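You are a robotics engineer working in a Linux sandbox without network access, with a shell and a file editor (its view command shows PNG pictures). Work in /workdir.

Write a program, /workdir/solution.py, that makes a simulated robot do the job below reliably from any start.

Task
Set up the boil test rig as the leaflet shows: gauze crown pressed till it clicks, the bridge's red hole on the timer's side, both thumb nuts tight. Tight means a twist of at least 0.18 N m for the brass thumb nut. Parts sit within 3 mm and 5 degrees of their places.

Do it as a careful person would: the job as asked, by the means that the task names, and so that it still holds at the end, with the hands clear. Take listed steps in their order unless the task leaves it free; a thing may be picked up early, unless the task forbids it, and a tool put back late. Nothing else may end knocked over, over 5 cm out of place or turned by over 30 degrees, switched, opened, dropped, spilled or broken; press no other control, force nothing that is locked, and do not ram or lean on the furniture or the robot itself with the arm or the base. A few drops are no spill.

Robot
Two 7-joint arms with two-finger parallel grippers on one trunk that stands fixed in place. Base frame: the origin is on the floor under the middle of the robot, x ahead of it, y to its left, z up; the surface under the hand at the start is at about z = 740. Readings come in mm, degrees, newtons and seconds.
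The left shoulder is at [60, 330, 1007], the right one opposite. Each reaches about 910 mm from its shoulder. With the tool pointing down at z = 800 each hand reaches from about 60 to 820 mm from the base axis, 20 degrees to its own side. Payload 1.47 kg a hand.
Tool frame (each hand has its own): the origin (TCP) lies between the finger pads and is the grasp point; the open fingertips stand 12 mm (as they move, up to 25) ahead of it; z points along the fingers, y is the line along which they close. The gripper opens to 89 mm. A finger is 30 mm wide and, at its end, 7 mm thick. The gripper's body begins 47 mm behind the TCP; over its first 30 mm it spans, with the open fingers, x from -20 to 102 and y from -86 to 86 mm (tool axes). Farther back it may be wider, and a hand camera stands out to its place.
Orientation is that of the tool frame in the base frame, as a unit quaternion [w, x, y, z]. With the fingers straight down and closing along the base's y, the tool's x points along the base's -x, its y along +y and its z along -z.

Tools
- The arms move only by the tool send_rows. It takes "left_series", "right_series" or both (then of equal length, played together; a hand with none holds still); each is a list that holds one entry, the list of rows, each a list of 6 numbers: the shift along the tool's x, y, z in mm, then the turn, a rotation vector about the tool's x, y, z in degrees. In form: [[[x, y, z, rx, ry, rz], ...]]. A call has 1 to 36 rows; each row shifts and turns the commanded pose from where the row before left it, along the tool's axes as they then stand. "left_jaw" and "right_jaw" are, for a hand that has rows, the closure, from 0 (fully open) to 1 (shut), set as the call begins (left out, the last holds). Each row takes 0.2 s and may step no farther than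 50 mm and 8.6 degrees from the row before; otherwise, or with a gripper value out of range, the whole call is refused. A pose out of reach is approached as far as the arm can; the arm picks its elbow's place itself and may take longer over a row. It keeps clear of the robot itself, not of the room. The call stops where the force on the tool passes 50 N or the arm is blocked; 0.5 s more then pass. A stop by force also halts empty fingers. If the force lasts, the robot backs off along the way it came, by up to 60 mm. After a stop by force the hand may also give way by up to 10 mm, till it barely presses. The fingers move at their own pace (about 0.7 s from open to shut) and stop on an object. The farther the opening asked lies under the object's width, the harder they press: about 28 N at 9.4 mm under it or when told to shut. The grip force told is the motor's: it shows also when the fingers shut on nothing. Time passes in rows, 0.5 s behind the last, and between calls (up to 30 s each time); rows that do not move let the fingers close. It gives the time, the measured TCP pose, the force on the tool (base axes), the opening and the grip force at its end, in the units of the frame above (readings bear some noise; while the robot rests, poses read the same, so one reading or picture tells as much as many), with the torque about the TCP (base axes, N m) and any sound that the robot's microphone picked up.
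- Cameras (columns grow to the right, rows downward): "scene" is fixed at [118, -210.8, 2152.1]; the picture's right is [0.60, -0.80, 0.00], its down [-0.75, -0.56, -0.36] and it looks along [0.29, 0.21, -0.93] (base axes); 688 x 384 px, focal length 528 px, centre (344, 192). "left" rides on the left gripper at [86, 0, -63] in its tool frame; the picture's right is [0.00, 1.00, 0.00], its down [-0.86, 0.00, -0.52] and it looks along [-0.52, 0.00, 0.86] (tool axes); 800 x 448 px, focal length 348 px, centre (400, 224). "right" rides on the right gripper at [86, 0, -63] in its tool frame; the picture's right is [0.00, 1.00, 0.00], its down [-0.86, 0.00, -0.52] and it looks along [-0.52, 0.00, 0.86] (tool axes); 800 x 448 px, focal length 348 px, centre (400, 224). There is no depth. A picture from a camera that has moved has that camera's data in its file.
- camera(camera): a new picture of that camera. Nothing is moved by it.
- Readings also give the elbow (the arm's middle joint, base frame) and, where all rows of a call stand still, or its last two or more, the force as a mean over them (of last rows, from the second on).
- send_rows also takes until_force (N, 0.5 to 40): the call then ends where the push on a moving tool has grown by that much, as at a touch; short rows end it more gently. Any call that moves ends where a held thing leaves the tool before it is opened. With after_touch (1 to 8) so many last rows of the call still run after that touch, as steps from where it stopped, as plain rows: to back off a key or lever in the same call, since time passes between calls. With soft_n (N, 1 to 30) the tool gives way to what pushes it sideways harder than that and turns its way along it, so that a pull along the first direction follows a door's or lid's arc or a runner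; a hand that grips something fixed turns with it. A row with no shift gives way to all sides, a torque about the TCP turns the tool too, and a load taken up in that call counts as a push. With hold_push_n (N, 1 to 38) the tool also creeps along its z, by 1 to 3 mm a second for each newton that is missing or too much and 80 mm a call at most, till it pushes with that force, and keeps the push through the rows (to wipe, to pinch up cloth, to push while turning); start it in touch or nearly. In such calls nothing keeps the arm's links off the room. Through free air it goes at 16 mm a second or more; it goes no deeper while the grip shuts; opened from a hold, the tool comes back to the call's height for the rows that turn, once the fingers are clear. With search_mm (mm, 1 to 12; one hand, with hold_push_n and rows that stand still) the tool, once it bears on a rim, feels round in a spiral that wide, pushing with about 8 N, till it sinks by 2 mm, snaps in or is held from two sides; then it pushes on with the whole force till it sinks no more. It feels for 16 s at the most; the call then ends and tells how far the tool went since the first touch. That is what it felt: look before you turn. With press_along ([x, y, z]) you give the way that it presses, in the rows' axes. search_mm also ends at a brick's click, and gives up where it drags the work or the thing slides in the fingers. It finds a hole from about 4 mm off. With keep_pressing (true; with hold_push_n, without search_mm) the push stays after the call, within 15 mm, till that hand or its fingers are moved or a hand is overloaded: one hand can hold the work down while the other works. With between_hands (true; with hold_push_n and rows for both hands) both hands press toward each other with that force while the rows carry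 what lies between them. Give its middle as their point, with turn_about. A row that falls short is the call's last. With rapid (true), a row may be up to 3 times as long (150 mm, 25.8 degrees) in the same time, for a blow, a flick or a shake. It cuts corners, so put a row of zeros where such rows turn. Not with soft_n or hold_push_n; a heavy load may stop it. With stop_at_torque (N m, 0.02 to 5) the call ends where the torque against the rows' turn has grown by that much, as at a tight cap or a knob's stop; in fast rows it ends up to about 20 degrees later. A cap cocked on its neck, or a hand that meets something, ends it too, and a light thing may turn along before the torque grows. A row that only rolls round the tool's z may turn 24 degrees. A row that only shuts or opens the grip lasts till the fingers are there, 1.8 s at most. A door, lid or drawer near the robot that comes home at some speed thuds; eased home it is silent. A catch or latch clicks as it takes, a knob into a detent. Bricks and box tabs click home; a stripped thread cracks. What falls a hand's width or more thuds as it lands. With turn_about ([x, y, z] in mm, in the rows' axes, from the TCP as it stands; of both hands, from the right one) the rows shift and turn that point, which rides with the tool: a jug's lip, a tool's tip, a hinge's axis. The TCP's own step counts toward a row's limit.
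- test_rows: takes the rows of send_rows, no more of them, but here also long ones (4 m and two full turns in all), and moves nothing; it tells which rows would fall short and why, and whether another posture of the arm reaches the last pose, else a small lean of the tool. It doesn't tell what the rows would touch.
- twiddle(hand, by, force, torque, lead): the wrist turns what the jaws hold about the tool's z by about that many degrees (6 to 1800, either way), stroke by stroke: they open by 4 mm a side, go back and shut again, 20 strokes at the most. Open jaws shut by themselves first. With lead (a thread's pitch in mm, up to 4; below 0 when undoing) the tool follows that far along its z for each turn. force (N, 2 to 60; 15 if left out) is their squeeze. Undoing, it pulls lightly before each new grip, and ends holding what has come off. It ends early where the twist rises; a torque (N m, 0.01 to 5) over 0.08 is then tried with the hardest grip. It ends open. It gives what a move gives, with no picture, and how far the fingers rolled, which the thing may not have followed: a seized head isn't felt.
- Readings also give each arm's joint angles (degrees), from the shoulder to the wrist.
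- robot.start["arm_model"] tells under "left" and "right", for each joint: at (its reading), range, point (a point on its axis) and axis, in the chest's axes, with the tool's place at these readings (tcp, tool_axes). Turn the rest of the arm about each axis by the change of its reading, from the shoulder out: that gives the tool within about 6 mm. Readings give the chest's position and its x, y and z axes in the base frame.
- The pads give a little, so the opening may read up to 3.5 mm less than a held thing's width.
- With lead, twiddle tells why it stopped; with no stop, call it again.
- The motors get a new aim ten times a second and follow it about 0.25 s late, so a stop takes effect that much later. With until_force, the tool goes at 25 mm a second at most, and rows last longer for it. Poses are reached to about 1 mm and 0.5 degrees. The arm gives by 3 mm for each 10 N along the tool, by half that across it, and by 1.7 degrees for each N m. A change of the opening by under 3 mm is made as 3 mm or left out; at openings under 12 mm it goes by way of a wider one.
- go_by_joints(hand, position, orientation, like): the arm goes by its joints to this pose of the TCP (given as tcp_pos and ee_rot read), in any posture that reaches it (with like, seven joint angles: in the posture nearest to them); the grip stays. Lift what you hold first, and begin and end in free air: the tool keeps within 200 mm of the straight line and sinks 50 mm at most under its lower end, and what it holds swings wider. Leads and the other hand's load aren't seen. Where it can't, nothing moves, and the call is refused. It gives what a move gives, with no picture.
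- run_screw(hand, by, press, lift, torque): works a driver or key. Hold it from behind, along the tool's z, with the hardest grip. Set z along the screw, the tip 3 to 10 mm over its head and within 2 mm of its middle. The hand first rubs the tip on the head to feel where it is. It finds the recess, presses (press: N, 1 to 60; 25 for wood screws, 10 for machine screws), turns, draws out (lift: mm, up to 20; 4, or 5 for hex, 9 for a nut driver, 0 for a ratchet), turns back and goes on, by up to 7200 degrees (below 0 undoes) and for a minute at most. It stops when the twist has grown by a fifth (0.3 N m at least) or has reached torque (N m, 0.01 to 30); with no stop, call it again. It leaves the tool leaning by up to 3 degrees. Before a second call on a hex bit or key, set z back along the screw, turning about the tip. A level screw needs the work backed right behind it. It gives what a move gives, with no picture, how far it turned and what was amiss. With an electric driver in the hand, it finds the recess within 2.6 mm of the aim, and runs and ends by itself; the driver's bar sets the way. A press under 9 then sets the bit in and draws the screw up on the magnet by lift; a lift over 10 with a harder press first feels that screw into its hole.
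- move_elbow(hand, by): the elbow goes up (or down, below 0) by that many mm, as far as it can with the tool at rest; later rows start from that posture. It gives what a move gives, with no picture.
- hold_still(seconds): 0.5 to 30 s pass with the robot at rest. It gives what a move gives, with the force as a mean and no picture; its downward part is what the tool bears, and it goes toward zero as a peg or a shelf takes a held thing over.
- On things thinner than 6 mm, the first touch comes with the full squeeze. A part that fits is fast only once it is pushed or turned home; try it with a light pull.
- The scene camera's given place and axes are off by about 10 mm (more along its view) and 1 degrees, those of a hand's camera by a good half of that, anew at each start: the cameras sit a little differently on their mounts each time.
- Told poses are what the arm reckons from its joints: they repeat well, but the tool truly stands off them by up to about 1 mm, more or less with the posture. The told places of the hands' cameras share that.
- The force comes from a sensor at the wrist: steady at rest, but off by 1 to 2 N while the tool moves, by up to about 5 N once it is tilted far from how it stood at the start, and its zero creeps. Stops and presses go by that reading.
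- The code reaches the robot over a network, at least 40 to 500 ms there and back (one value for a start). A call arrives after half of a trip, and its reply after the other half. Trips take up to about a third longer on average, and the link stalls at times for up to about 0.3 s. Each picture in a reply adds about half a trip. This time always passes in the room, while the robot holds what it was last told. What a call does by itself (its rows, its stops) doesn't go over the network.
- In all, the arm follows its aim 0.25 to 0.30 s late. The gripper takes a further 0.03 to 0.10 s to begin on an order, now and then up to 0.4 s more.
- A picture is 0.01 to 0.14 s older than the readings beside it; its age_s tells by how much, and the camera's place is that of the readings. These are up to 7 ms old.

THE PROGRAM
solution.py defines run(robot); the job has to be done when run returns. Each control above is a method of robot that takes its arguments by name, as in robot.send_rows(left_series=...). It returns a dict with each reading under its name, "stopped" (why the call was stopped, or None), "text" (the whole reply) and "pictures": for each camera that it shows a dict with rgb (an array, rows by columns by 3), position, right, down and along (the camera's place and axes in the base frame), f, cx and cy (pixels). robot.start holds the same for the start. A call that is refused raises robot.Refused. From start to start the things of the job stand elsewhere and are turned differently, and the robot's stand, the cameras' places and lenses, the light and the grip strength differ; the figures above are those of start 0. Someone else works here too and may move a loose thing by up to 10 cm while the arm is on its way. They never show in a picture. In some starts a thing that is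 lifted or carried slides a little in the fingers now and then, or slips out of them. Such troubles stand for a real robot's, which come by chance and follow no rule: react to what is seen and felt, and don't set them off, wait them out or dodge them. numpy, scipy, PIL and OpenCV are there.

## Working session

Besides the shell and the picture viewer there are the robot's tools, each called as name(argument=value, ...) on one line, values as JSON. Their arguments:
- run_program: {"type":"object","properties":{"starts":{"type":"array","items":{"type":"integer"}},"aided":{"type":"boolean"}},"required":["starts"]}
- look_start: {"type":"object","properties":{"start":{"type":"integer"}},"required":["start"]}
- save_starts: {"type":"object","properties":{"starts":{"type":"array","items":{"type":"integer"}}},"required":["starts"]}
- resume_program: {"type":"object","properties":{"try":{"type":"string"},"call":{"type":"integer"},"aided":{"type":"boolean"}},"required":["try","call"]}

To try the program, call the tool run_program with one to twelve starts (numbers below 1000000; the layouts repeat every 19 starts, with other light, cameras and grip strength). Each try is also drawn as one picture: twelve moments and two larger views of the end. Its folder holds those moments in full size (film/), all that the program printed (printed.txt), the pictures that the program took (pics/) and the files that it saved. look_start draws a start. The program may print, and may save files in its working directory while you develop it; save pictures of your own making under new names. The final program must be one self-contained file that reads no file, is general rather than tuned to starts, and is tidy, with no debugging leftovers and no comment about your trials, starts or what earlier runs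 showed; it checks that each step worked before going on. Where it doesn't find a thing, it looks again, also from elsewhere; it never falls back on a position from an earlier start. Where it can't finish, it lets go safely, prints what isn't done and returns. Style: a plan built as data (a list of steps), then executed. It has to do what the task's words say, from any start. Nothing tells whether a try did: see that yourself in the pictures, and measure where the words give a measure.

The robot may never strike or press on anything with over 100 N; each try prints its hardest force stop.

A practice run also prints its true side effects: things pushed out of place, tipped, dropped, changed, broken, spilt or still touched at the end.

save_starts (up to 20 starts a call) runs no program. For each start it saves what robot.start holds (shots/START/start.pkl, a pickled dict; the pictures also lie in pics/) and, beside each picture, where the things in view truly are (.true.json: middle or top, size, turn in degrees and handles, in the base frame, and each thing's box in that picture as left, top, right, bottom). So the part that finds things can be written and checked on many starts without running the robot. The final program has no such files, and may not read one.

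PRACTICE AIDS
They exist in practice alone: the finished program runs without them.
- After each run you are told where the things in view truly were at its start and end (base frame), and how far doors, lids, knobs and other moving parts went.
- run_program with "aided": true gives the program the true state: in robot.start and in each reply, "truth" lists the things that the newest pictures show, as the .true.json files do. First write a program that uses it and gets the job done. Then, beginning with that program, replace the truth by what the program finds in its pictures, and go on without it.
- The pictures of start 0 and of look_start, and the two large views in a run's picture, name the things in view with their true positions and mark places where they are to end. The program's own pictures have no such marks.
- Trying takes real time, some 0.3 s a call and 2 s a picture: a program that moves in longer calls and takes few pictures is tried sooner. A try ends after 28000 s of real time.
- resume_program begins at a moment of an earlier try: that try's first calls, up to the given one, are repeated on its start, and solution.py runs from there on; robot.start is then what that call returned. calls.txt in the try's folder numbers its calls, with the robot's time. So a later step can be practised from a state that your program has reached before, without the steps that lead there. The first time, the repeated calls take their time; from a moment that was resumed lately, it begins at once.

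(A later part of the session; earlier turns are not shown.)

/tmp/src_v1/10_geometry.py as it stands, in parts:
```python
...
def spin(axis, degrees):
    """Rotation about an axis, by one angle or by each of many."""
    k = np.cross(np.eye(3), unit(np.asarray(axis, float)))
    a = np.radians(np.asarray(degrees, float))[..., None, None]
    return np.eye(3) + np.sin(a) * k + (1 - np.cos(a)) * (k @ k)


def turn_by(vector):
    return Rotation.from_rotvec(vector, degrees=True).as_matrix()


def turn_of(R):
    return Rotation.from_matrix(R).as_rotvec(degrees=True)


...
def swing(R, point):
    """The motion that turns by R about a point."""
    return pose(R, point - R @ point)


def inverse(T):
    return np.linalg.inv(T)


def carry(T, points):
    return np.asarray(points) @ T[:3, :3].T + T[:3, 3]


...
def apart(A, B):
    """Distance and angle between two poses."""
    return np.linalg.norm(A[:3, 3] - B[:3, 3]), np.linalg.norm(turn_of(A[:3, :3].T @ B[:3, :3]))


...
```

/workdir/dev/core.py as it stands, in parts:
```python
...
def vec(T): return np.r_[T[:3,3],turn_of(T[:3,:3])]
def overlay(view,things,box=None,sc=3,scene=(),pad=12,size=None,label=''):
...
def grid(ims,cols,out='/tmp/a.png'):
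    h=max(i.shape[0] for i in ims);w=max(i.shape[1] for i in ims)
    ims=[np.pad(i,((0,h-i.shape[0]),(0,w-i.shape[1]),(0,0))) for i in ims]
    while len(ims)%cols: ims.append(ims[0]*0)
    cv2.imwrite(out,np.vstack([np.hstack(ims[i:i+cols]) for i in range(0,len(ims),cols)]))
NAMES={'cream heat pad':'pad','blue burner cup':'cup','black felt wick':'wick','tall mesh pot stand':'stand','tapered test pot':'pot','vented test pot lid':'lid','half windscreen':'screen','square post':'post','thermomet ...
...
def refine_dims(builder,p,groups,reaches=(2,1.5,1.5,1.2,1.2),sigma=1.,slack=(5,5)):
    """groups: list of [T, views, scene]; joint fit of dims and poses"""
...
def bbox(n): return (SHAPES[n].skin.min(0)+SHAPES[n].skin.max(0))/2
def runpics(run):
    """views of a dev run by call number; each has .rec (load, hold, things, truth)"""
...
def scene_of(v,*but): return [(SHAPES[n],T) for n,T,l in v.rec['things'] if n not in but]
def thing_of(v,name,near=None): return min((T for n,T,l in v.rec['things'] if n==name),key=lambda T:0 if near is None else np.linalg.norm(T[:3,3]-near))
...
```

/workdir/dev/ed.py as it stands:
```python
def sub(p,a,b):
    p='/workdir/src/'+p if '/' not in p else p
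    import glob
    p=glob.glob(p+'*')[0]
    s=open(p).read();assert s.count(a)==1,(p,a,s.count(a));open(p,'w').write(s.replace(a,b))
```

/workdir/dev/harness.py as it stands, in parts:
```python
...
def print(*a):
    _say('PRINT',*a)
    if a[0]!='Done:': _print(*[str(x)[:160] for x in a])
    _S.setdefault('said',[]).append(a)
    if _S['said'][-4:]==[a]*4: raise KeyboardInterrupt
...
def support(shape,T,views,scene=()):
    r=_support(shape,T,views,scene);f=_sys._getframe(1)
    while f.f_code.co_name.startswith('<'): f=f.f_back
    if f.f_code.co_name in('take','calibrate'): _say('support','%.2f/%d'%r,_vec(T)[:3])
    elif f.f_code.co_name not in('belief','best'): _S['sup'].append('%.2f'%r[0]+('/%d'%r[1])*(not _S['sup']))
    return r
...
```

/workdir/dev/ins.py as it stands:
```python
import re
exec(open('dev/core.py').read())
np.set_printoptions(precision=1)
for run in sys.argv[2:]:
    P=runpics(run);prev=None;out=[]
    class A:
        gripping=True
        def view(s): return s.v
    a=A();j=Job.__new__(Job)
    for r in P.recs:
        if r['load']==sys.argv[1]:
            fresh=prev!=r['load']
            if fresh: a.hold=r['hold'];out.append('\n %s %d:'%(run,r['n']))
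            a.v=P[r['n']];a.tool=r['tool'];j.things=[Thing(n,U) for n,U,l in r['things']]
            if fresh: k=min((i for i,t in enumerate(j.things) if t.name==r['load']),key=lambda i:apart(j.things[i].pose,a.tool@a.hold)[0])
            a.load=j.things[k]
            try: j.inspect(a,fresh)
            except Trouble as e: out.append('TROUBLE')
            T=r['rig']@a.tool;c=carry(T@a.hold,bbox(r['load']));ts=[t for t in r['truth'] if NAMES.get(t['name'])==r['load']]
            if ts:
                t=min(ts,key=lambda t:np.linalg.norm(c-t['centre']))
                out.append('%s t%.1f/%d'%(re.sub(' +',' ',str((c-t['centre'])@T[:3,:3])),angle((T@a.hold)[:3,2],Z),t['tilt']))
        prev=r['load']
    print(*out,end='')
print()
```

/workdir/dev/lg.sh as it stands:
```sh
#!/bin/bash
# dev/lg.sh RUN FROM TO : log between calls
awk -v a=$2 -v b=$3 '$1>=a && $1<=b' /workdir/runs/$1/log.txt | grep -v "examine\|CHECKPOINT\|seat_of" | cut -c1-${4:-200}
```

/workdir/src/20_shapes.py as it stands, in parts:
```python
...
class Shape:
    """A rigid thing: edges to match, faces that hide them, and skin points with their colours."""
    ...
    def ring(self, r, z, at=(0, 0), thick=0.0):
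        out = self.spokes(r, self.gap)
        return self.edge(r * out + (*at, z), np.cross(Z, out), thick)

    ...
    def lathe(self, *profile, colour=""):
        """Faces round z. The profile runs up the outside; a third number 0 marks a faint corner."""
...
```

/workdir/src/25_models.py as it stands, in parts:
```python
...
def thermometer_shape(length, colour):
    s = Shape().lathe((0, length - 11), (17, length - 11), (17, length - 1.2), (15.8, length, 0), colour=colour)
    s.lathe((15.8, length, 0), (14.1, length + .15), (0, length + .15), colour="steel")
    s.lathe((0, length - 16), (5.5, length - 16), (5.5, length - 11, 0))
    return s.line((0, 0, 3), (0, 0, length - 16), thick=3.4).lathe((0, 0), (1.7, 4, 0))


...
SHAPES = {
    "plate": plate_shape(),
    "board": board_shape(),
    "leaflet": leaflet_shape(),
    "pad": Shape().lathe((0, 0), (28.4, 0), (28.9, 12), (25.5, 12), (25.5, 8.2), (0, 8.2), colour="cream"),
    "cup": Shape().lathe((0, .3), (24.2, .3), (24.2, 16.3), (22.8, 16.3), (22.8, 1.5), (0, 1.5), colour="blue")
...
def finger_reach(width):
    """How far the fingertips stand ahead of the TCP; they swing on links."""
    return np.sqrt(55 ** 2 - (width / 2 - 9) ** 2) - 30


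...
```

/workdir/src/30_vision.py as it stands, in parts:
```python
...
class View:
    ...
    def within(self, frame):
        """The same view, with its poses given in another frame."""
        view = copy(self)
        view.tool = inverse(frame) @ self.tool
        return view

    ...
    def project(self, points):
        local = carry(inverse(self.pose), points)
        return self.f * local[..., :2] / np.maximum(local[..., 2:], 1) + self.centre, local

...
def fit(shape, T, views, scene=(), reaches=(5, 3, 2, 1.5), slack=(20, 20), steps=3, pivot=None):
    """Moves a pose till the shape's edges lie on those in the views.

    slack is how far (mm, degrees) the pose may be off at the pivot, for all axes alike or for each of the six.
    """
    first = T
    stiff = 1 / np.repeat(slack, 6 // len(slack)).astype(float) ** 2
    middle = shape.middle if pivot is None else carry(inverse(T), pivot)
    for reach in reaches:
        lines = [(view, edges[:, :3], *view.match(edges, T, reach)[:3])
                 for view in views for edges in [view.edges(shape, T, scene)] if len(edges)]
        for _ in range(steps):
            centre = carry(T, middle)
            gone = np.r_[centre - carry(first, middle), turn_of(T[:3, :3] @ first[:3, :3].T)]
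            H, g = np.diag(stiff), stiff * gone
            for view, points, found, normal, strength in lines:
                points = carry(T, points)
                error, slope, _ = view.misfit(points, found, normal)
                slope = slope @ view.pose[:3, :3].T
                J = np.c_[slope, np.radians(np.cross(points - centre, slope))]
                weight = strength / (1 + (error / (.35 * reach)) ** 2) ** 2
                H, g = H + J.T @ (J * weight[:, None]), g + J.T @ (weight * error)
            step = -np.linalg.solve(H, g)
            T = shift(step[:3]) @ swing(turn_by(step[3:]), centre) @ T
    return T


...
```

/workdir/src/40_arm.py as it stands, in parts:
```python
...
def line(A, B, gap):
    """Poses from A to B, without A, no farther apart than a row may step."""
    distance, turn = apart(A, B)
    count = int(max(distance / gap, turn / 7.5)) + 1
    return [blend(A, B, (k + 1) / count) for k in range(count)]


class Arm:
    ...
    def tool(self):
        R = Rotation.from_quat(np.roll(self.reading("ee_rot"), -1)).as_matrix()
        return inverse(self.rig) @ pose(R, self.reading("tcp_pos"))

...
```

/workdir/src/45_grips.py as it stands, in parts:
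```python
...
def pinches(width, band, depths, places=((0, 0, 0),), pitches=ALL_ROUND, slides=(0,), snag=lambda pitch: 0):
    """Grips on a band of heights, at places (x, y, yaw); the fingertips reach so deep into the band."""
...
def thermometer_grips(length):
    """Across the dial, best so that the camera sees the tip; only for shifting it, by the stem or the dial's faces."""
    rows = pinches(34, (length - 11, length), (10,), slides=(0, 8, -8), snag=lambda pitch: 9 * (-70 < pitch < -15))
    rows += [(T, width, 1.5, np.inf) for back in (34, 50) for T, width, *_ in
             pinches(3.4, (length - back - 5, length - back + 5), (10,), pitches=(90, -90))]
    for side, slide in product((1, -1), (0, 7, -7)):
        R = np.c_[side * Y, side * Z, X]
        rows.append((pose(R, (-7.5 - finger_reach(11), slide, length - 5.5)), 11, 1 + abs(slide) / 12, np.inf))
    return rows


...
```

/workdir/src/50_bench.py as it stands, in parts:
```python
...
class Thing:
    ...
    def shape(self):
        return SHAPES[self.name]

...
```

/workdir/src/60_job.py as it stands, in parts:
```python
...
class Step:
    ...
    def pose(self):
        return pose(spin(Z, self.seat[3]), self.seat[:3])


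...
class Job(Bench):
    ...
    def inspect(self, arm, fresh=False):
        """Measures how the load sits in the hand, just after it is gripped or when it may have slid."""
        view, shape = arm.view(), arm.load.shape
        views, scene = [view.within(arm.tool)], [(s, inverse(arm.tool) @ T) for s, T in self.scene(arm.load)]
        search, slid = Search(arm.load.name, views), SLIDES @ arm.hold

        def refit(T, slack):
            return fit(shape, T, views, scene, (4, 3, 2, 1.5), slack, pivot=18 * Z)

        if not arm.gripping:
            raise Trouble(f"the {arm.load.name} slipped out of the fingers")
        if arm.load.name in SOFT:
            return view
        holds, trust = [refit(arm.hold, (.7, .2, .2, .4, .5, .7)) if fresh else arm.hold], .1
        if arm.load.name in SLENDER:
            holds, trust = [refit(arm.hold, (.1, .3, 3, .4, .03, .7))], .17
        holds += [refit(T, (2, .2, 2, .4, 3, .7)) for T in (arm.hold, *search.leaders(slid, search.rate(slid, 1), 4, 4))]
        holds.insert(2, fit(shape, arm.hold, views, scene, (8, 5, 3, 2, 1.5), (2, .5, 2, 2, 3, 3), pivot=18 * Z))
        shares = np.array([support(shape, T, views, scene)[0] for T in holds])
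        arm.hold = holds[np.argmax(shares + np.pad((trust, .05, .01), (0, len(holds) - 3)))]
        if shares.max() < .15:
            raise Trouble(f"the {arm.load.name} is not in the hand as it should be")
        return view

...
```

View /tmp/a.png

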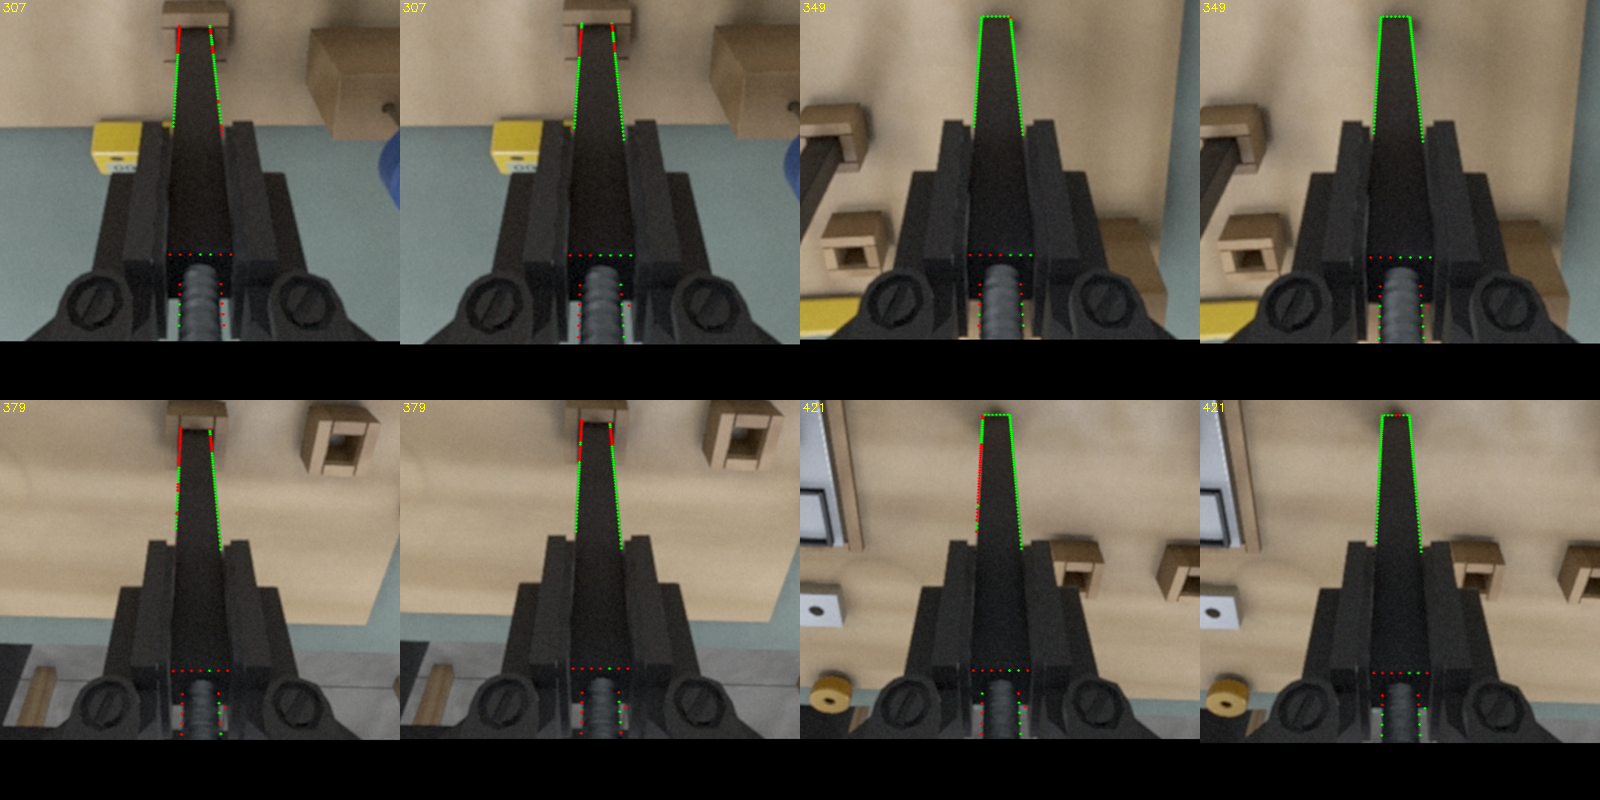

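```bash
cd /workdir; sed -i 's/(.1, .3, 3, .4, .03, .7))\], .17/(.1, .3, 3, .4, .03, .7))], .3/' src/60_job.py; OMP_NUM_THREADS=1 python3 dev/ins.py post 024_start4 024_start0 024_start8 018_start10 018_start2 018_start5 018_start6 2>&1 | cut -c1-200 | head -30; for p in blue red; do OMP_NUM_THREADS=1 python3 dev/ins.py $p 024_start4 024_start0 024_start8 023_start10 2>&1 | cut -c1-250 | head; done
```

```text
 024_start4 307: [ 0.3 0.2 -0.6] t0.2/0 [-0. 0.1 -0.1] t0.2/0 [-0.3 0.4 -0.4] t0.2/0 [ 0.2 -0.8 -0.3] t1.4/2 [-0.1 -0.7 -0.2] t1.3/2 [-0.1 -0.2 -0.2] t1.2/2 [-0.6 -0.2 -0.2] t1.0/1 [ 0. -1.1 0.7] t1.6
 024_start4 349: [-0.8 -0.1 0.1] t0.3/0 [-0.5 0.2 -0.6] t0.2/0 [-0.4 -0.1 -1. ] t0.0/0 [-1.3 -0.5 -0.4] t0.3/1 [-0.9 -1.1 -0.1] t0.7/1 
 024_start4 379: [-0.4 -0.9 0.6] t0.2/0 [-0.5 0.1 0.9] t0.4/0 [-0.5 -1.4 1. ] t0.1/0 [-0.9 -0.7 1.2] t1.3/1 [-0.5 -1.3 0.7] t1.3/1 [-1.1 -0.6 1.1] t1.6/2 [-0.6 -1.3 1. ] t1.6/1 [-1.3 -0.7 1.3] t2.1/2 
 024_start4 421: [-0. -1.1 0.7] t0.4/0 [-0.1 -1.2 0.7] t0.5/0 [-1.1 -1.3 0.8] t0.0/0 [-0.9 0.2 1.4] t0.9/1 [-0.2 -0.7 1. ] t0.4/1
 024_start0 321: [-1.1 0.4 1.5] t0.2/0 [-1.6 0. 1.7] t0.2/0 [-1.8 0.7 2.8] t0.2/0 [-1.7 0.2 2. ] t0.2/0 
 024_start0 348: [0.2 0.5 0.3] t0.0/0 [0.3 0.4 0.4] t0.0/0 [0.5 0.3 0.2] t0.0/0
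 024_start8 347: [-0.1 0.4 -0. ] t0.4/0 [ 0.1 0.3 -0.4] t0.5/0 [-0.8 -0.4 -0.7] t0.4/0 
 024_start8 373: [ 0.4 0.6 -0.2] t0.2/0 [ 0.2 0.5 -0.8] t0.2/0 [-0.2 -0.1 -0.3] t0.3/0
 018_start10 335: [-0.4 0.1 0.6] t0.5/0 [-0. 0.4 0.7] t0.6/0 [0.1 0.3 1.4] t0.5/1 
 018_start10 357: [-0.1 -0.4 0.4] t0.4/0 [-0.2 -0.6 0.8] t0.3/0 [-0.3 -0.8 -0.8] t0.4/0 [-0.7 -0.2 -0.8] t0.5/1 [ 0.2 -0. -0.9] t0.4/1
 018_start2 313: [-0.8 0.7 0. ] t0.1/0 [-0.8 0.3 -0. ] t0.2/0 [-0.8 -0.4 -0. ] t0.1/0 
 018_start2 335: [-0.3 -0.9 0.7] t0.1/0 [-0.2 -0.7 -0.2] t0.2/0 [-0.4 -1.4 0.1] t0.1/0
 018_start5 310: [-0.4 0.2 0.8] t0.3/0 [-1.4 -0.7 0.4] t0.3/0 [-1.2 0.4 0. ] t0.3/0 
 018_start5 333: [-2. -0.9 0.5] t0.1/0 [-1.7 0.5 0.4] t0.1/0 [-2.5 -1. -0.1] t0.2/0 [-2.2 -0.3 -1.3] t0.7/1 [-2.3 -0.4 -1. ] t1.0/1 [-2.3 -0.6 -0.1] t0.8/1 [-2.1 -0.3 -1.3] t0.9/1 [-1.8 -0.4 -0.7] t0.
 018_start6 329: [-0.1 -0.1 0.2] t0.2/0 [-0.1 -0.1 0.5] t0.3/0 [-0.1 0.5 0.5] t0.5/1 
 018_start6 351: [0. 0.1 0.9] t0.1/0 [ 0.3 -0.4 1. ] t0.0/0 [-0.6 -0.6 0.5] t0.4/0

 024_start4 576: [-0.3 -0.7 -0.5] t0.2/0 [ 0.2 -0.5 -1.2] t0.2/0 [-1.1 -1.3 -0.5] t1.2/0
 024_start0 498: [-0.8 0.8 0.3] t90.1/91 [-0.3 0.1 -0.2] t90.1/91 
 024_start0 516: [ 1. 1.7 -0.5] t80.2/79 [0.6 1. 0.6] t79.8/79 [ 0.4 0.4 -0.7] t0.5/1 [ 0.6 0.1 -0.2] t0.9/1 [ 1.2 -0. -0.1] t0.8/1 [ 1.1 0.8 -0.1] t0.9/1 [ 1.6 0.8 -0.8] t0.6/1 [ 1.2 0. -0.8] t0.5/1 [ 1.8 -0.1 -0.3] t0.6/1 [ 1.6 -0.1 -0.3] t0.5/1 
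 024_start0 567: [0.2 0.9 0.8] t90.1/90 [0. 1.3 0.4] t90.1/90 [0.7 0.3 0.1] t0.2/0 [1.1 0.3 0.6] t0.7/0 [ 0.4 -0.1 -0.2] t0.4/0 [ 1. 0. -0.2] t1.2/0 [ 2.1 -0.1 -0.7] t0.7/2 [ 1.7 -0.2 -1.3] t0.3/2 [ 1.5 0.1 -0.8] t0.7/1 [ 1.7 -0.2 -1.1] t0.5/2 
 024_start0 618: [0.8 1.1 0.5] t90.3/90 [10.2 1.4 -9.5] t95.0/90 [10. 0.6 -9.7] t5.5/0
 024_start8 530: [ 0. 0.8 -0.6] t0.6/1 [ 0.1 0.2 -1.1] t0.8/1 [-0.8 -0.3 -0.8] t0.8/1
 023_start10 547: [ 1.3 -0.7 -1. ] t91.2/90 [ 0.8 -0.4 -1.1] t91.3/90 
 023_start10 566: [ 1.6 0.1 -0.6] t91.8/90 [ 1.7 -0.4 -1.2] t91.3/90 [ 1.1 -0.5 -1.4] t1.7/1 [ 1.7 -0.7 -1.1] t0.1/1 [ 1.8 -0.3 -1.5] t0.4/1 [ 1.4 0.2 -1.3] t0.2/1

 024_start4 599: [-1.4 -0.4 0.4] t0.7/1 [-1.9 -0.3 0.3] t0.6/1 [-1.1 -0.5 -0.5] t3.3/4 [-1.1 -0.8 0.6] t0.3/1
 024_start8 553: [-0.6 1.1 -0. ] t82.6/83 [ 0.4 0.6 -0.8] t82.8/83 
 024_start8 573: [-0.1 0.6 -1.1] t81.9/82 [-0.4 0.7 -0.9] t81.1/82 [ 1. -0.2 -2.6] t1.3/1
 023_start10 599: [-0.6 -0.1 -0.4] t0.6/1 [-0.1 -0.2 -0.6] t1.0/2 [-0.2 0.3 -0.2] t1.3/2
```

```bash
cd /workdir; dev/lg.sh 018_start5 325 336 170; dev/lg.sh 024_start0 612 626 220; cat > /tmp/t.py <<'EOF'
exec(open('dev/core.py').read())
ims=[]
for run,n in (('018_start5',330),('024_start0',318)):
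    P=runpics(run);v=P[n];r=v.rec;sh=SHAPES['post']
    k=min((i for i,t in enumerate(r['things']) if t[0]=='post'),key=lambda i:apart(r['things'][i][1],r['tool'])[0]);T0=r['things'][k][1]
    sc=[(SHAPES[t[0]],t[1]) for i,t in enumerate(r['things']) if i!=k]
    T=fit(sh,T0,[v],sc,(4,3,2,1.5),(1, 1, .1, .03, .03, .03));print(vec(T0),vec(T))
    ims+=[overlay(v,[(sh,U)],scene=sc,size=400,label='%d'%n) for U in (T0,T)]
P=runpics('024_start0')
for n,m in ((618,620),(620,620),(620,622),(622,622)):
    v=P[n];ims.append(overlay(v,[(SHAPES['blue'],v.tool@P[m].rec['hold'])],size=400,pad=40,label='%d'%n))
grid(ims,4)
EOF
OMP_NUM_THREADS=1 python3 /tmp/t.py
```

```text
 328 < locate True <post [-86.4 -254.8 69.5] t0>err[-0.5 0.5 -0.4] t0/0
 328 > take Move(right post c0.3 w14 p4 lean4/4 seat) [896s/1511s]
 330 support 0.56/187 [-87.9 -254.9 -10. ]
 331 . r until_force=5 p [-87.6 -254.4 120.8] F [-0.5 -0.3 0.2] w 26.7 0.1
 332 . r right_jaw=0.96 p [-87.5 -254.4 121. ] F [-0.5 -0.3 0.1] w 14.0 25.7
 333 < inspect [-0.5 0. 131. 0. 176. -0.2] err[-2.1 0.9 -0.4] t0/0 0.53/112 0.53 0.54 0.48 0.43 0.48 0.28
 334 . r until_force=12 p [-87.2 -254.8 165.9] F [-0.5 0. -0.9] w 14.0 25.8
 335 < inspect [-0.5 0. 131. 0. 176. -0.2] err[-1.8 -0.5 -0.5] t0/0 0.69/128 0.74 0.75 0.64 0.64 0.71 0.74
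 335 > insert Move(right post c0.3 w14 p4 lean4/4 seat) 'right post in ' [915s/1539s]
 613 . r go_by_joints p [-54.1 -174.9 240.8] F [-1.4 0.2 0.1] w 47.2 0.2
 615 support 0.43/128 [39.4 -267. 6.6]
 616 . r until_force=5 p [-34.2 -196.7 21.4] F [-1.4 0.2 0.3] w 47.2 0.1
 617 . r right_jaw=0.73 p [-34.8 -195.9 21.3] F [-1.6 0.2 0.5] w 33.2 22.5
 618 < inspect [-14. -0.3 102.5 -0.1 134.3 -0.5] err[-0.1 -1.4 0.2] t90/90 0.39/102 0.42 0.50 0.40 0.47 0.43 0.37
 619 . r until_force=12 p [-34.6 -195.7 50.9] F [-1.5 0.4 0.2] w 33.2 22.7
 620 < inspect [-5.4 -0.1 102.7 -0. 129.5 -0.5] err[-0.3 -1.2 14. ] t95/90 0.44/100 0.53 0.54 0.45 0.47 0.59 0.50
 620 > insert Move(right blue c5.7 w34 p45 lean45/45 seat) 'blue thermomet' [1741s/2108s]
 622 < inspect [-5.4 -0.1 102.7 -0. 129.5 -0.5] err[-4.2 -13.3 -0.2] t6/0 0.45/94 0.50 0.52 0.47 0.45 0.47 0.36
 622 PRINT blue thermometer in the blue hole: the blue has slid too far in the fingers
 622 > lay right [16.6 -246.6 92.8 -85.1 111.4 35.1] 33.20 [1750s/2116s]
 624 . r until_force=3.0 p [16.6 -247.1 92.6] F [0.2 0.1 1.9] w 33.2 22.3 stopped in row 14 TOUCH
 624 < lower 5.78 
 625 . r right_jaw=0.48 p [16.6 -247.1 92.5] F [0.1 0.1 1.6] w 46.4 0.1
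 626 > review [1761s/2127s]
[ -86.43 -254.79  -10.      0.     -0.    178.07] [ -87.91 -254.89  -10.     -0.      0.    178.07]
[ -85.04 -254.74  -10.      0.      0.      1.39] [ -84.39 -254.4   -10.      0.      0.01    1.39]
```

View /tmp/a.png

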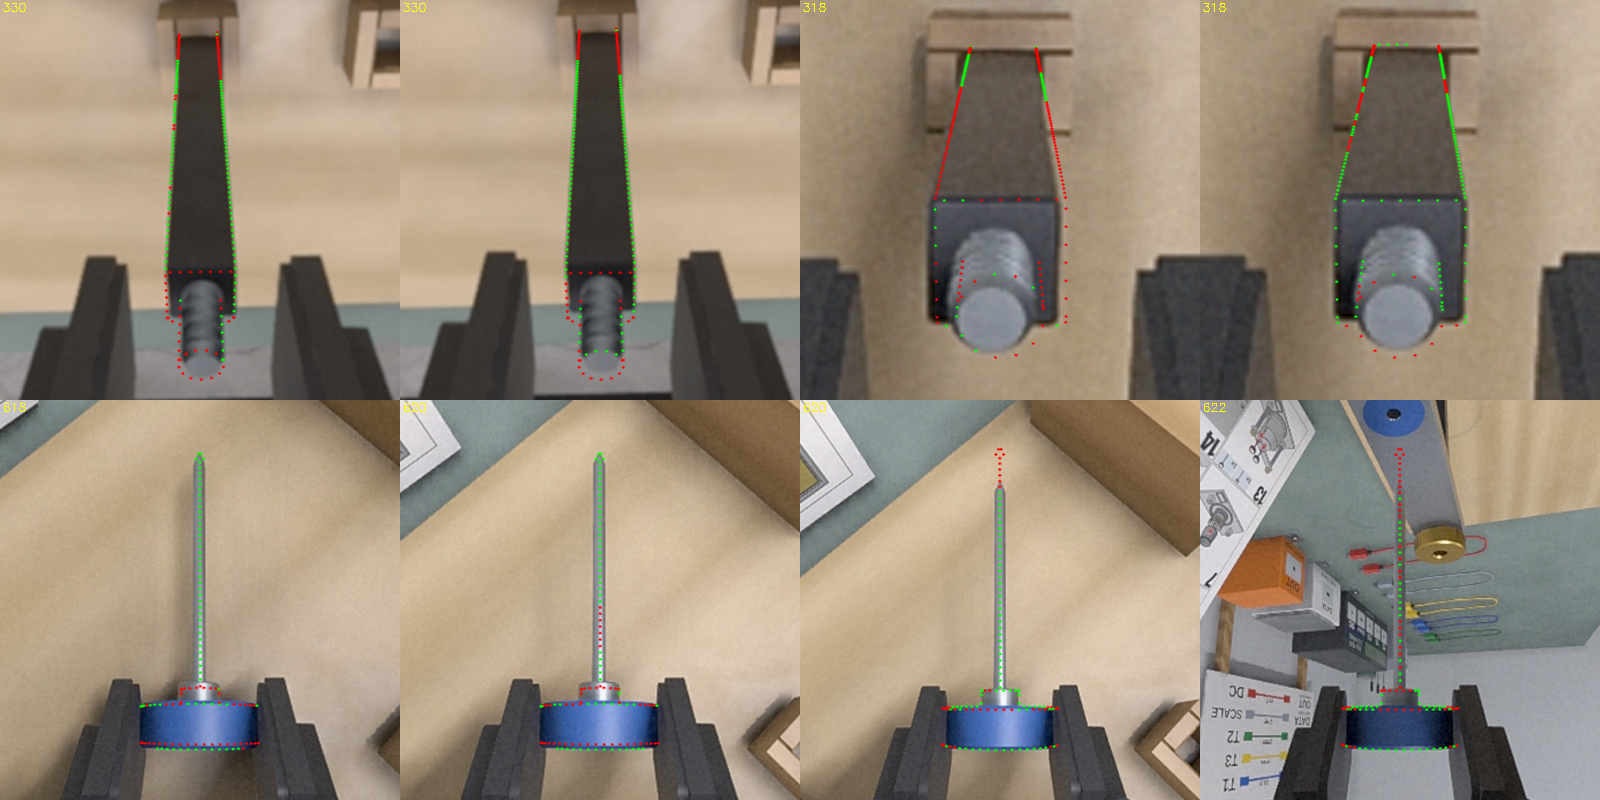

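```bash
cd /workdir; cat > /tmp/t.py <<'EOF'
exec(open('dev/core.py').read())
ims=[]
for run,n,name in (('024_start0',618,'blue'),('024_start4',576,'blue'),('024_start8',573,'red'),('024_start4',599,'red'),('023_start10',566,'blue'),('024_start0',615,'blue')):
    P=runpics(run);v=P[n];r=v.rec
    T=v.tool@r['hold'] if r['load'] else thing_of(v,name)
    L=94 if name=='blue' else 116
    uv=v.project(carry(T,[(0,0,L-7)]))[0][0]
    print([(t['size'],t['name']) for t in r['truth'] if 'thermometer' in t['name']])
    ims.append(overlay(v,[(SHAPES[name],T)],box=(uv[0]-75,uv[1]-65,uv[0]+75,uv[1]+55),sc=3.5,label='%s %d'%(run,n)))
grid(ims,3)
EOF
OMP_NUM_THREADS=1 python3 /tmp/t.py | sort -u | cut -c1-200
```

```text
[([220.0, 30.0, 10.0], 'thermometer bridge'), ([34.0, 34.0, 116.0], 'red dial thermometer')]
[([220.0, 30.0, 10.0], 'thermometer bridge'), ([34.0, 34.0, 94.0], 'blue dial thermometer'), ([34.0, 34.0, 116.0], 'red dial thermometer')]
```

View /tmp/a.png

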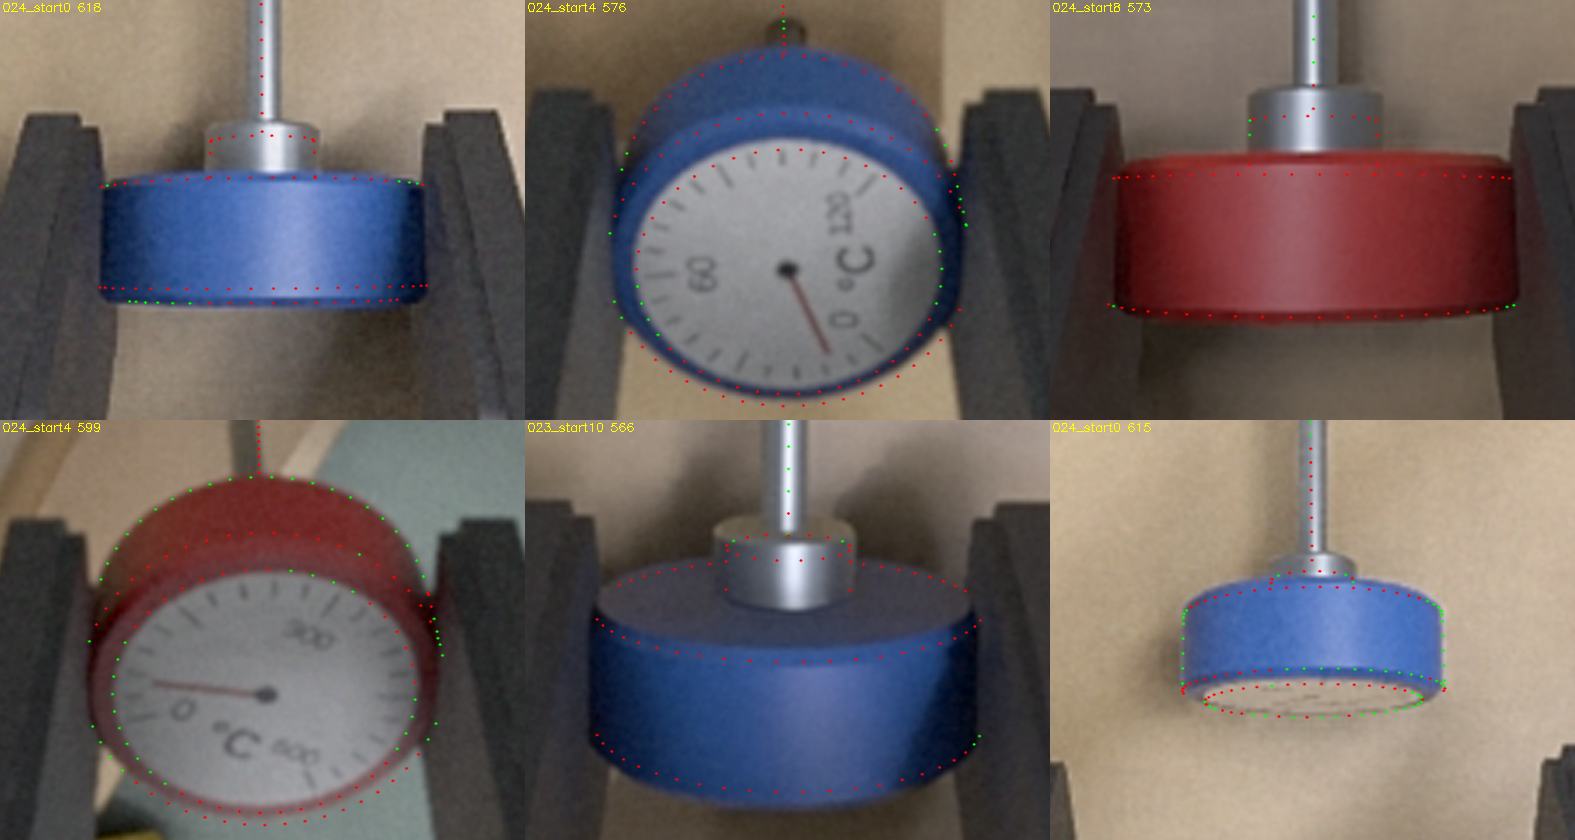

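```bash
cd /workdir; cat > /tmp/th.py <<'EOF'
exec(open('dev/core.py').read())
G={'blue':[],'red':[]}
for run in ('024_start0','024_start4','024_start8','023_start10'):
    P=runpics(run);R=P.recs
    for i,r in enumerate(R[:-1]):
        nm=r['load']
        if nm in G and R[i+1]['load']==nm and not(run=='024_start0' and r['n']>616):
            v=P[r['n']];G[nm].append([v.tool@R[i+1]['hold'],[v],[]])
        nm=R[i+1]['load']
        if nm in G and r['load'] is None:
            T=thing_of(P[r['n']],nm);G[nm].append([T,[P[R[k]['n']] for k in range(i-3,i) if R[k]['hand']==r['hand']]+[P[r['n']]],scene_of(P[r['n']],nm)])
print({k:len(v) for k,v in G.items()})
def build(length,colour,R=17,Rb=16.3,b=12,c=.9,ct=.9,Rt=16.2,Rf=14.1,hr=6,hb=18,th=3.4,tl=4,variant=0):
    s=Shape()
    if variant==0: s.lathe((0,length-b),(Rb,length-b),(R,length-b+c,0),(R,length-ct,0),(Rt,length),colour=colour)
    if variant==1: s.lathe((0,length-b),(Rb,length-b),(R,length-b+c),(R,length-ct),(Rt,length),colour=colour)
    if variant==2: s.lathe((0,length-b),(R,length-b),(R,length-ct),(Rt,length,0),colour=colour)
    s.lathe((Rt,length,0),(Rf,length+.15),(0,length+.15),colour='steel')
    s.lathe((0,length-hb),(hr,length-hb),(hr,length-b,0))
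    return s.line((0,0,3),(0,0,length-hb),thick=th).lathe((0,0),(1.7,tl,0))
for nm,L in (('blue',94),('red',116)):
  print(nm,'old',np.mean([support(SHAPES[nm],fit(SHAPES[nm],T,v,s,(3,2,1.5),(2,2)),v,s)[0] for T,v,s in G[nm]]))
  for variant in (0,1,2):
    g=[[fit(build(L,nm,variant=variant),T,v,s,(4,3,2),(2,2)),v,s] for T,v,s in G[nm]]
    d=refine_dims(lambda **k:build(L,nm,variant=variant,**k),dict(R=17,Rb=16.3,b=12,c=.9,ct=.9,Rt=16.2,Rf=14.1,hr=6,hb=18),g,sigma=.5,slack=(1,1))
    sh=build(L,nm,variant=variant,**d);print(np.mean([support(sh,T,v,s)[0] for T,v,s in g]))
EOF
OMP_NUM_THREADS=1 python3 /tmp/th.py | cut -c1-200
```

```text
{'blue': 37, 'red': 12}
blue old 0.5532958436814845
support 0.677 {'R': 16.83, 'Rb': 16.15, 'b': 11.91, 'c': 0.9, 'ct': 0.9, 'Rt': 16.05, 'Rf': 14.18, 'hr': 5.9, 'hb': 17.83}
0.6669161991752635
support 0.629 {'R': 16.86, 'Rb': 16.0, 'b': 11.93, 'c': 0.86, 'ct': 0.95, 'Rt': 16.01, 'Rf': 14.17, 'hr': 5.91, 'hb': 17.82}
0.6276238452273687
support 0.638 {'R': 16.71, 'Rb': 16.3, 'b': 11.74, 'c': 0.9, 'ct': 0.88, 'Rt': 16.2, 'Rf': 14.15, 'hr': 5.88, 'hb': 17.77}
0.6359008827748763
red old 0.6344894810947902
support 0.654 {'R': 16.8, 'Rb': 16.44, 'b': 11.82, 'c': 0.9, 'ct': 0.9, 'Rt': 16.13, 'Rf': 14.26, 'hr': 5.91, 'hb': 17.73}
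0.6790831644226009
support 0.630 {'R': 16.9, 'Rb': 16.41, 'b': 11.83, 'c': 0.84, 'ct': 0.94, 'Rt': 16.1, 'Rf': 14.25, 'hr': 5.9, 'hb': 17.72}
0.6580685342685263
support 0.655 {'R': 16.89, 'Rb': 16.3, 'b': 11.4, 'c': 0.9, 'ct': 0.91, 'Rt': 16.2, 'Rf': 14.28, 'hr': 5.81, 'hb': 17.61}
0.676788161347072
```

```bash
cd /workdir; cat > /tmp/e3.py <<'EOF'
exec(open('/workdir/dev/ed.py').read())
sub('25','''    s = Shape().lathe((0, length - 11), (17, length - 11), (17, length - 1.2), (15.8, length, 0), colour=colour)
    s.lathe((15.8, length, 0), (14.1, length + .15), (0, length + .15), colour="steel")
    s.lathe((0, length - 16), (5.5, length - 16), (5.5, length - 11, 0))
    return s.line((0, 0, 3), (0, 0, length - 16), thick=3.4).lathe((0, 0), (1.7, 4, 0))
''','''    hub, back, face = length - 17.8, length - 11.9, length + .15
    s = Shape().lathe((0, back), (16.2, back), (16.85, back + .9, 0), (16.85, length - .9, 0), (16.1, length), colour=colour)
    s.lathe((16.1, length, 0), (14.2, face), (0, face), colour="steel").lathe((0, hub), (5.9, hub), (5.9, back, 0))
    return s.line((0, 0, 3), (0, 0, hub), thick=3.4).lathe((0, 0), (1.7, 4, 0))
''')
sub('30','''    slack is how far (mm, degrees) the pose may be off at the pivot, for all axes alike or for each of the six.
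    """
    first = T
    stiff = 1 / np.repeat(slack, 6 // len(slack)).astype(float) ** 2
''','''    slack is how far (mm, degrees) the pose may be off at the pivot, for all axes alike or for each of the six.
    A seventh unknown lets the outline swell or shrink a little, as it does with blur.
    """
    first = T
    stiff = 1 / np.r_[np.repeat(slack, 6 // len(slack)), .25] ** 2
''')
sub('30','lines = [(view, edges[:, :3], *view.match','lines = [(view, edges, *view.match')
sub('30','''turn_of(T[:3, :3] @ first[:3, :3].T)]
            H, g = np.diag(stiff), stiff * gone
            for view, points, found, normal, strength in lines:
                points = carry(T, points)
''','''turn_of(T[:3, :3] @ first[:3, :3].T), 0]
            H, g = np.diag(stiff), stiff * gone
            for view, edges, found, normal, strength in lines:
                points = carry(T, edges[:, :3])
                outward = np.sign(((found - view.project(carry(T, shape.middle))[0]) * normal).sum(1)) * (edges[:, 6] == 0)
''')
sub('30','np.radians(np.cross(points - centre, slope))]','np.radians(np.cross(points - centre, slope)), outward]')
sub('30','turn_by(step[3:]), centre','turn_by(step[3:6]), centre')
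sub('45','pinches(34, (length - 11, length), (10,)','pinches(34, (length - 12, length), (11,)')
sub('45','rows.append((pose(R, (-7.5 - finger_reach(11), slide, length - 5.5)), 11,','rows.append((pose(R, (-7.5 - finger_reach(12), slide, length - 6)), 12,')
EOF
python3 /tmp/e3.py; cat > /tmp/t.py <<'EOF'
exec(open('dev/core.py').read())
ims=[]
for run,n,name in (('024_start0',618,'blue'),('024_start0',620,'blue'),('024_start4',578,'blue'),('024_start4',580,'blue'),('024_start8',575,'red'),('024_start8',577,'red'),('024_start4',603,'red'),('024_start4',605,'red'),('023_start10',568,'blue'),('023_start10',570,'blue'),('023_start10',573,'blue'),('024_start0',571,'blue')):
    P=runpics(run);n=min((r['n'] for r in P.recs if r['load']==name),key=lambda k:abs(k-n));v=P[n];r=v.rec
    T=fit(SHAPES[name],v.tool@r['hold'],[v],(),(4,3,2,1.5),(2,3))
    uv=v.project(carry(T,[(0,0,2)]))[0][0]
    ims.append(overlay(v,[(SHAPES[name],T)],box=(uv[0]-20,uv[1]-20,uv[0]+20,uv[1]+25),sc=6.5,label='%s %d'%(run,n)))
grid(ims,6)
for run,n in (('018_start5',330),('024_start0',318),('024_start4',304),('024_start4',376),('024_start4',346)):
    P=runpics(run);v=P[n];r=v.rec;sh=SHAPES['post']
    k=min((i for i,t in enumerate(r['things']) if t[0]=='post'),key=lambda i:apart(r['things'][i][1],r['tool'])[0]);T0=r['things'][k][1]
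    sc=[(SHAPES[t[0]],t[1]) for i,t in enumerate(r['things']) if i!=k]
    T=fit(sh,T0,[v],sc,(4,3,2,1.5),(1, 1, .1, .03, .03, .03));print(vec(T0),vec(T))
EOF
OMP_NUM_THREADS=1 python3 /tmp/t.py;  for p in blue red; do OMP_NUM_THREADS=1 python3 dev/ins.py $p 024_start4 024_start0 024_start8 023_start10 2>&1 | cut -c1-250 | head; done
```

```text
[ -86.43 -254.79  -10.      0.     -0.    178.07] [ -86.38 -255.01  -10.01    0.      0.    178.07]
[ -85.04 -254.74  -10.      0.      0.      1.39] [ -84.4  -254.39  -10.      0.      0.01    1.39]
[ -85.36 -324.81  -10.     -0.     -0.     89.59] [ -85.52 -325.57  -10.      0.     -0.     89.59]
[ -85.   -254.77  -10.     -0.      0.   -177.32] [ -85.87 -255.18  -10.      0.     -0.   -177.32]
[   0.83 -204.55  -10.     -0.     -0.    176.35] [   0.55 -205.96   -9.99   -0.     -0.    176.35]

 024_start4 576: [-0.3 -0.7 -0.5] t0.3/0 [ 0.2 -0.5 -1.1] t0.3/0 [ 0.9 -1.4 -1.1] t0.3/0
 024_start0 498: [-0.7 1.6 0.6] t90.9/91 [-0.2 0.9 0.1] t90.9/91 
 024_start0 516: [ 1. 1.7 -0.4] t80.0/79 [0.6 0.9 0.5] t79.8/79 [ 0.5 0.4 -0.8] t0.5/1 [ 0.6 0.1 -0.4] t0.9/1 [ 1.2 -0.1 -0.2] t0.8/1 [ 1.1 0.8 -0.2] t0.9/1 [ 0.6 0.8 -0. ] t1.1/1 [0.2 0. 0. ] t0.5/1 [ 0.8 -0.1 0.5] t0.1/1 [ 0.6 -0.2 0.5] t0.5/1 
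 024_start0 567: [0.1 0.9 0.9] t90.0/90 [-0. 1.3 0.4] t90.0/90 [0.6 0.3 0.1] t0.1/0 [1. 0.3 0.6] t0.7/0 [ 0.3 -0.1 -0.1] t0.5/0 [ 0.7 -0. -0.1] t0.9/0 [ 0.6 -0.2 0.5] t1.4/2 [ 0.1 -0.3 -0.1] t1.3/2 [-0.1 0. 0.3] t0.9/1 [ 0.2 -0.3 0.1] t1.9/2 
 024_start0 618: [-0. 0.5 1.1] t89.5/90 [-0.2 0.9 0.3] t89.4/90 [-0.2 0.5 -0. ] t0.8/0
 024_start8 530: [ 0.3 0.7 -0.6] t0.5/1 [ 0.2 0.3 -1. ] t0.5/1 [-0.7 -0.2 -0.6] t0.5/1
 023_start10 547: [ 1.5 -0.6 -1.2] t91.0/90 [ 0.9 -0.6 -1.2] t91.0/90 
 023_start10 566: [-0.2 0.1 1.6] t89.8/90 [ 0.1 -0.2 0.5] t89.7/90 [-0.9 -0.6 0.7] t0.3/1 [-0.2 -0.7 1. ] t1.7/1 [-0.2 -0.3 0.5] t1.3/1 [-0.6 0.2 0.8] t1.7/1

 024_start4 599: [ 0.1 -0.5 0. ] t0.5/1 [-0.3 -0.3 0. ] t0.7/1 [ 0.5 -0.6 -0.8] t4.1/4 [ 0.5 -0.9 0.3] t1.0/1
 024_start8 553: [-1.3 1.2 0.7] t81.9/83 [-0.5 0.6 0.5] t81.8/83 
 024_start8 573: [ 0. 0.6 -1. ] t81.8/82 [-1. 0.7 0.2] t82.0/82 [ 0.3 -0.2 -1.4] t0.7/1
 023_start10 599: [-0.3 0.3 -0.3] t0.3/1 [ 1.4 -0.2 -0.6] t2.0/2 [ 1.4 0.3 -0.2] t2.4/2
```

View /tmp/a.png

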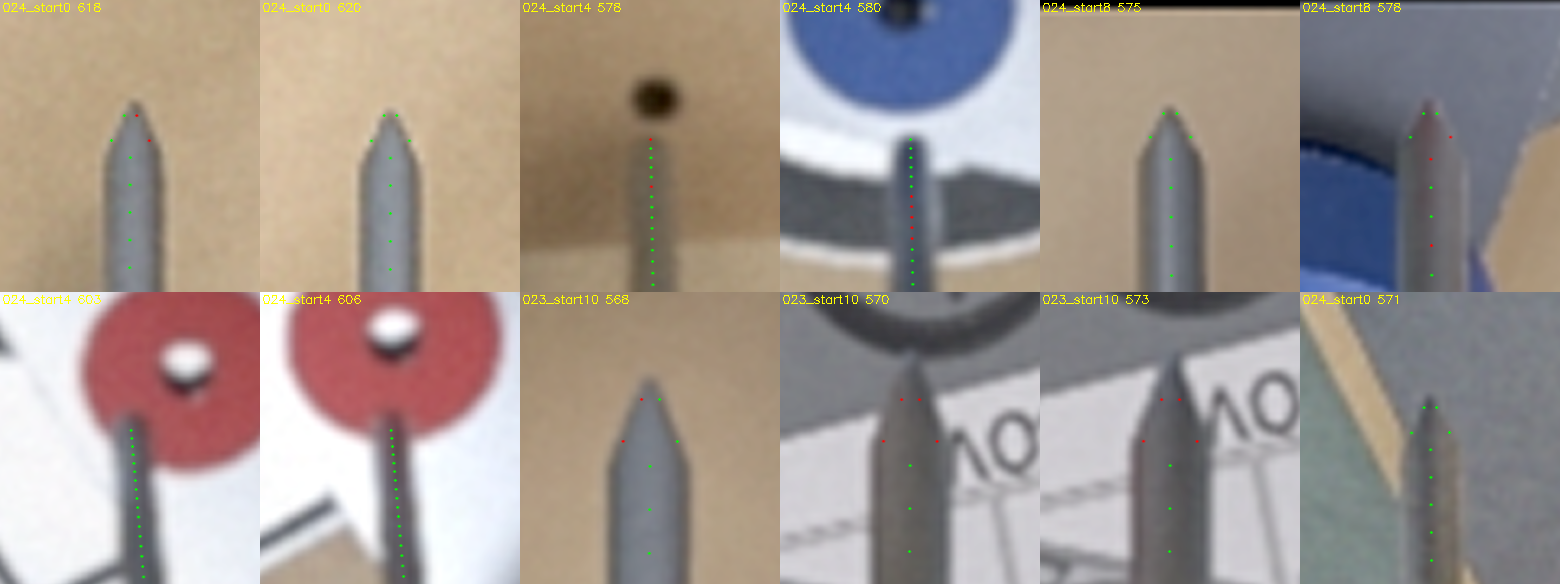

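```bash
cd /workdir; cat > /tmp/t.py <<'EOF'
exec(open('dev/core.py').read())
C=[]
for run in ('024_start0','024_start4','024_start8','023_start10'):
    P=runpics(run);R=P.recs
    for i,r in enumerate(R[:-1]):
        nm=r['load']
        if nm in('blue','red') and R[i+1]['load']==nm and not(run=='024_start0' and r['n']>616):
            v=P[r['n']];t=[t for t in r['truth'] if NAMES.get(t['name'])==nm][0];C.append((nm,v,v.tool@R[i+1]['hold'],carry(inverse(r['rig']),t['centre'])))
def build(length,colour,th=3.4,tip=None,cone=(1.7,4)):
    hub, back, face = length - 17.8, length - 11.9, length + .15
    s = Shape().lathe((0, back), (16.2, back), (16.85, back + .9, 0), (16.85, length - .9, 0), (16.1, length), colour=colour)
    s.lathe((16.1, length, 0), (14.2, face), (0, face), colour="steel").lathe((0, hub), (5.9, hub), (5.9, back, 0))
    s.line((0, 0, 3), (0, 0, hub), thick=th).lathe((0, 0), (*cone, 0))
    return s.ring(.05,tip) if tip is not None else s
for kw in (dict(),dict(th=3.7,cone=(1.85,4)),dict(th=4,cone=(2,4)),dict(th=3.7,cone=(1.85,4),tip=.2),dict(th=3.7,cone=(1.85,4),tip=.7)):
    S={'blue':build(94,'blue',**kw),'red':build(116,'red',**kw)};E=[];U=[];st=[]
    for nm,v,T,c in C:
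        vs=[v.within(v.tool)];H=inverse(v.tool)@T
        Hs=[fit(S[nm],swing(spin(Y,a),18*Z)@H,vs,(),(4,3,2,1.5),(2,.2,2,.4,3,.7),pivot=18*Z) for a in (-1.2,1.2)]
        E.append([*(carry(Hs[0],bbox(nm))-carry(inverse(v.tool),c)),np.linalg.norm(Hs[0][:3,3]-Hs[1][:3,3])]);U.append(support(S[nm],Hs[0],vs)[0]);st.append(abs(H[2,2])>.85)
    E=np.array(E);st=np.array(st);print(kw,'%.3f'%np.mean(U),'steep',st.sum(),E[st].mean(0),E[st].std(0),'side',E[~st].mean(0),E[~st].std(0))
EOF
OMP_NUM_THREADS=1 python3 /tmp/t.py; grep -h "< inspect" runs/024_start[48]/log.txt | head -0; cat > /tmp/sup.py <<'EOF'
import re,glob,collections,numpy as np
D=collections.defaultdict(list);K=collections.defaultdict(list)
for f in glob.glob('/workdir/runs/02[34]*/log.txt')+glob.glob('/workdir/runs/018*/log.txt'):
    cur=None
    for l in open(f):
        m=re.search(r'> take Move\(\w+ (\w+)',l)
        if m: cur=m[1]
        m=re.search(r'< inspect.* ([\d.]+)/\d+ ([\d. ]+)$',l)
        if m: D[cur].append(max(float(x) for x in [m[1],*m[2].split()]))
for k,v in D.items(): print(k,len(v),np.percentile(v,[0,20,50,80]).round(2))
EOF
python3 /tmp/sup.py
```

```text
{} 0.680 steep 9 [ 0.36 -0.25 -0.47  0.26] [0.5  0.42 0.35 0.14] side [0.32 0.25 0.07 0.12] [0.54 0.61 0.56 0.09]
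{'th': 3.7, 'cone': (1.85, 4)} 0.691 steep 9 [ 0.35 -0.26 -0.47  0.27] [0.49 0.42 0.35 0.16] side [0.24 0.21 0.14 0.18] [0.52 0.61 0.55 0.16]
{'th': 4, 'cone': (2, 4)} 0.686 steep 9 [ 0.35 -0.25 -0.47  0.26] [0.5  0.43 0.35 0.16] side [0.24 0.16 0.14 0.13] [0.53 0.62 0.5  0.08]
{'th': 3.7, 'cone': (1.85, 4), 'tip': 0.2} 0.678 steep 9 [ 0.43 -0.26 -0.49  0.1 ] [0.53 0.42 0.36 0.1 ] side [0.33 0.21 0.06 0.36] [0.58 0.61 0.52 0.72]
{'th': 3.7, 'cone': (1.85, 4), 'tip': 0.7} 0.671 steep 9 [ 0.44 -0.26 -0.48  0.18] [0.52 0.42 0.36 0.27] side [ 0.59  0.21 -0.17  0.41] [0.64 0.61 0.52 0.8 ]
pad 24 [0.34 0.38 0.43 0.49]
cup 24 [0.37 0.4  0.48 0.53]
crown 24 [0.46 0.53 0.57 0.6 ]
stand 24 [0.33 0.6  0.66 0.71]
pot 24 [0.43 0.5  0.55 0.6 ]
lid 24 [0.4  0.48 0.52 0.56]
screen 61 [0.37 0.54 0.61 0.68]
post 75 [0.48 0.64 0.69 0.75]
bridge 21 [0.54 0.62 0.65 0.68]
nut 47 [0.33 0.47 0.55 0.61]
blue 47 [0.32 0.51 0.55 0.62]
red 19 [0.55 0.64 0.71 0.75]
timer 30 [0.45 0.54 0.6  0.66]
```

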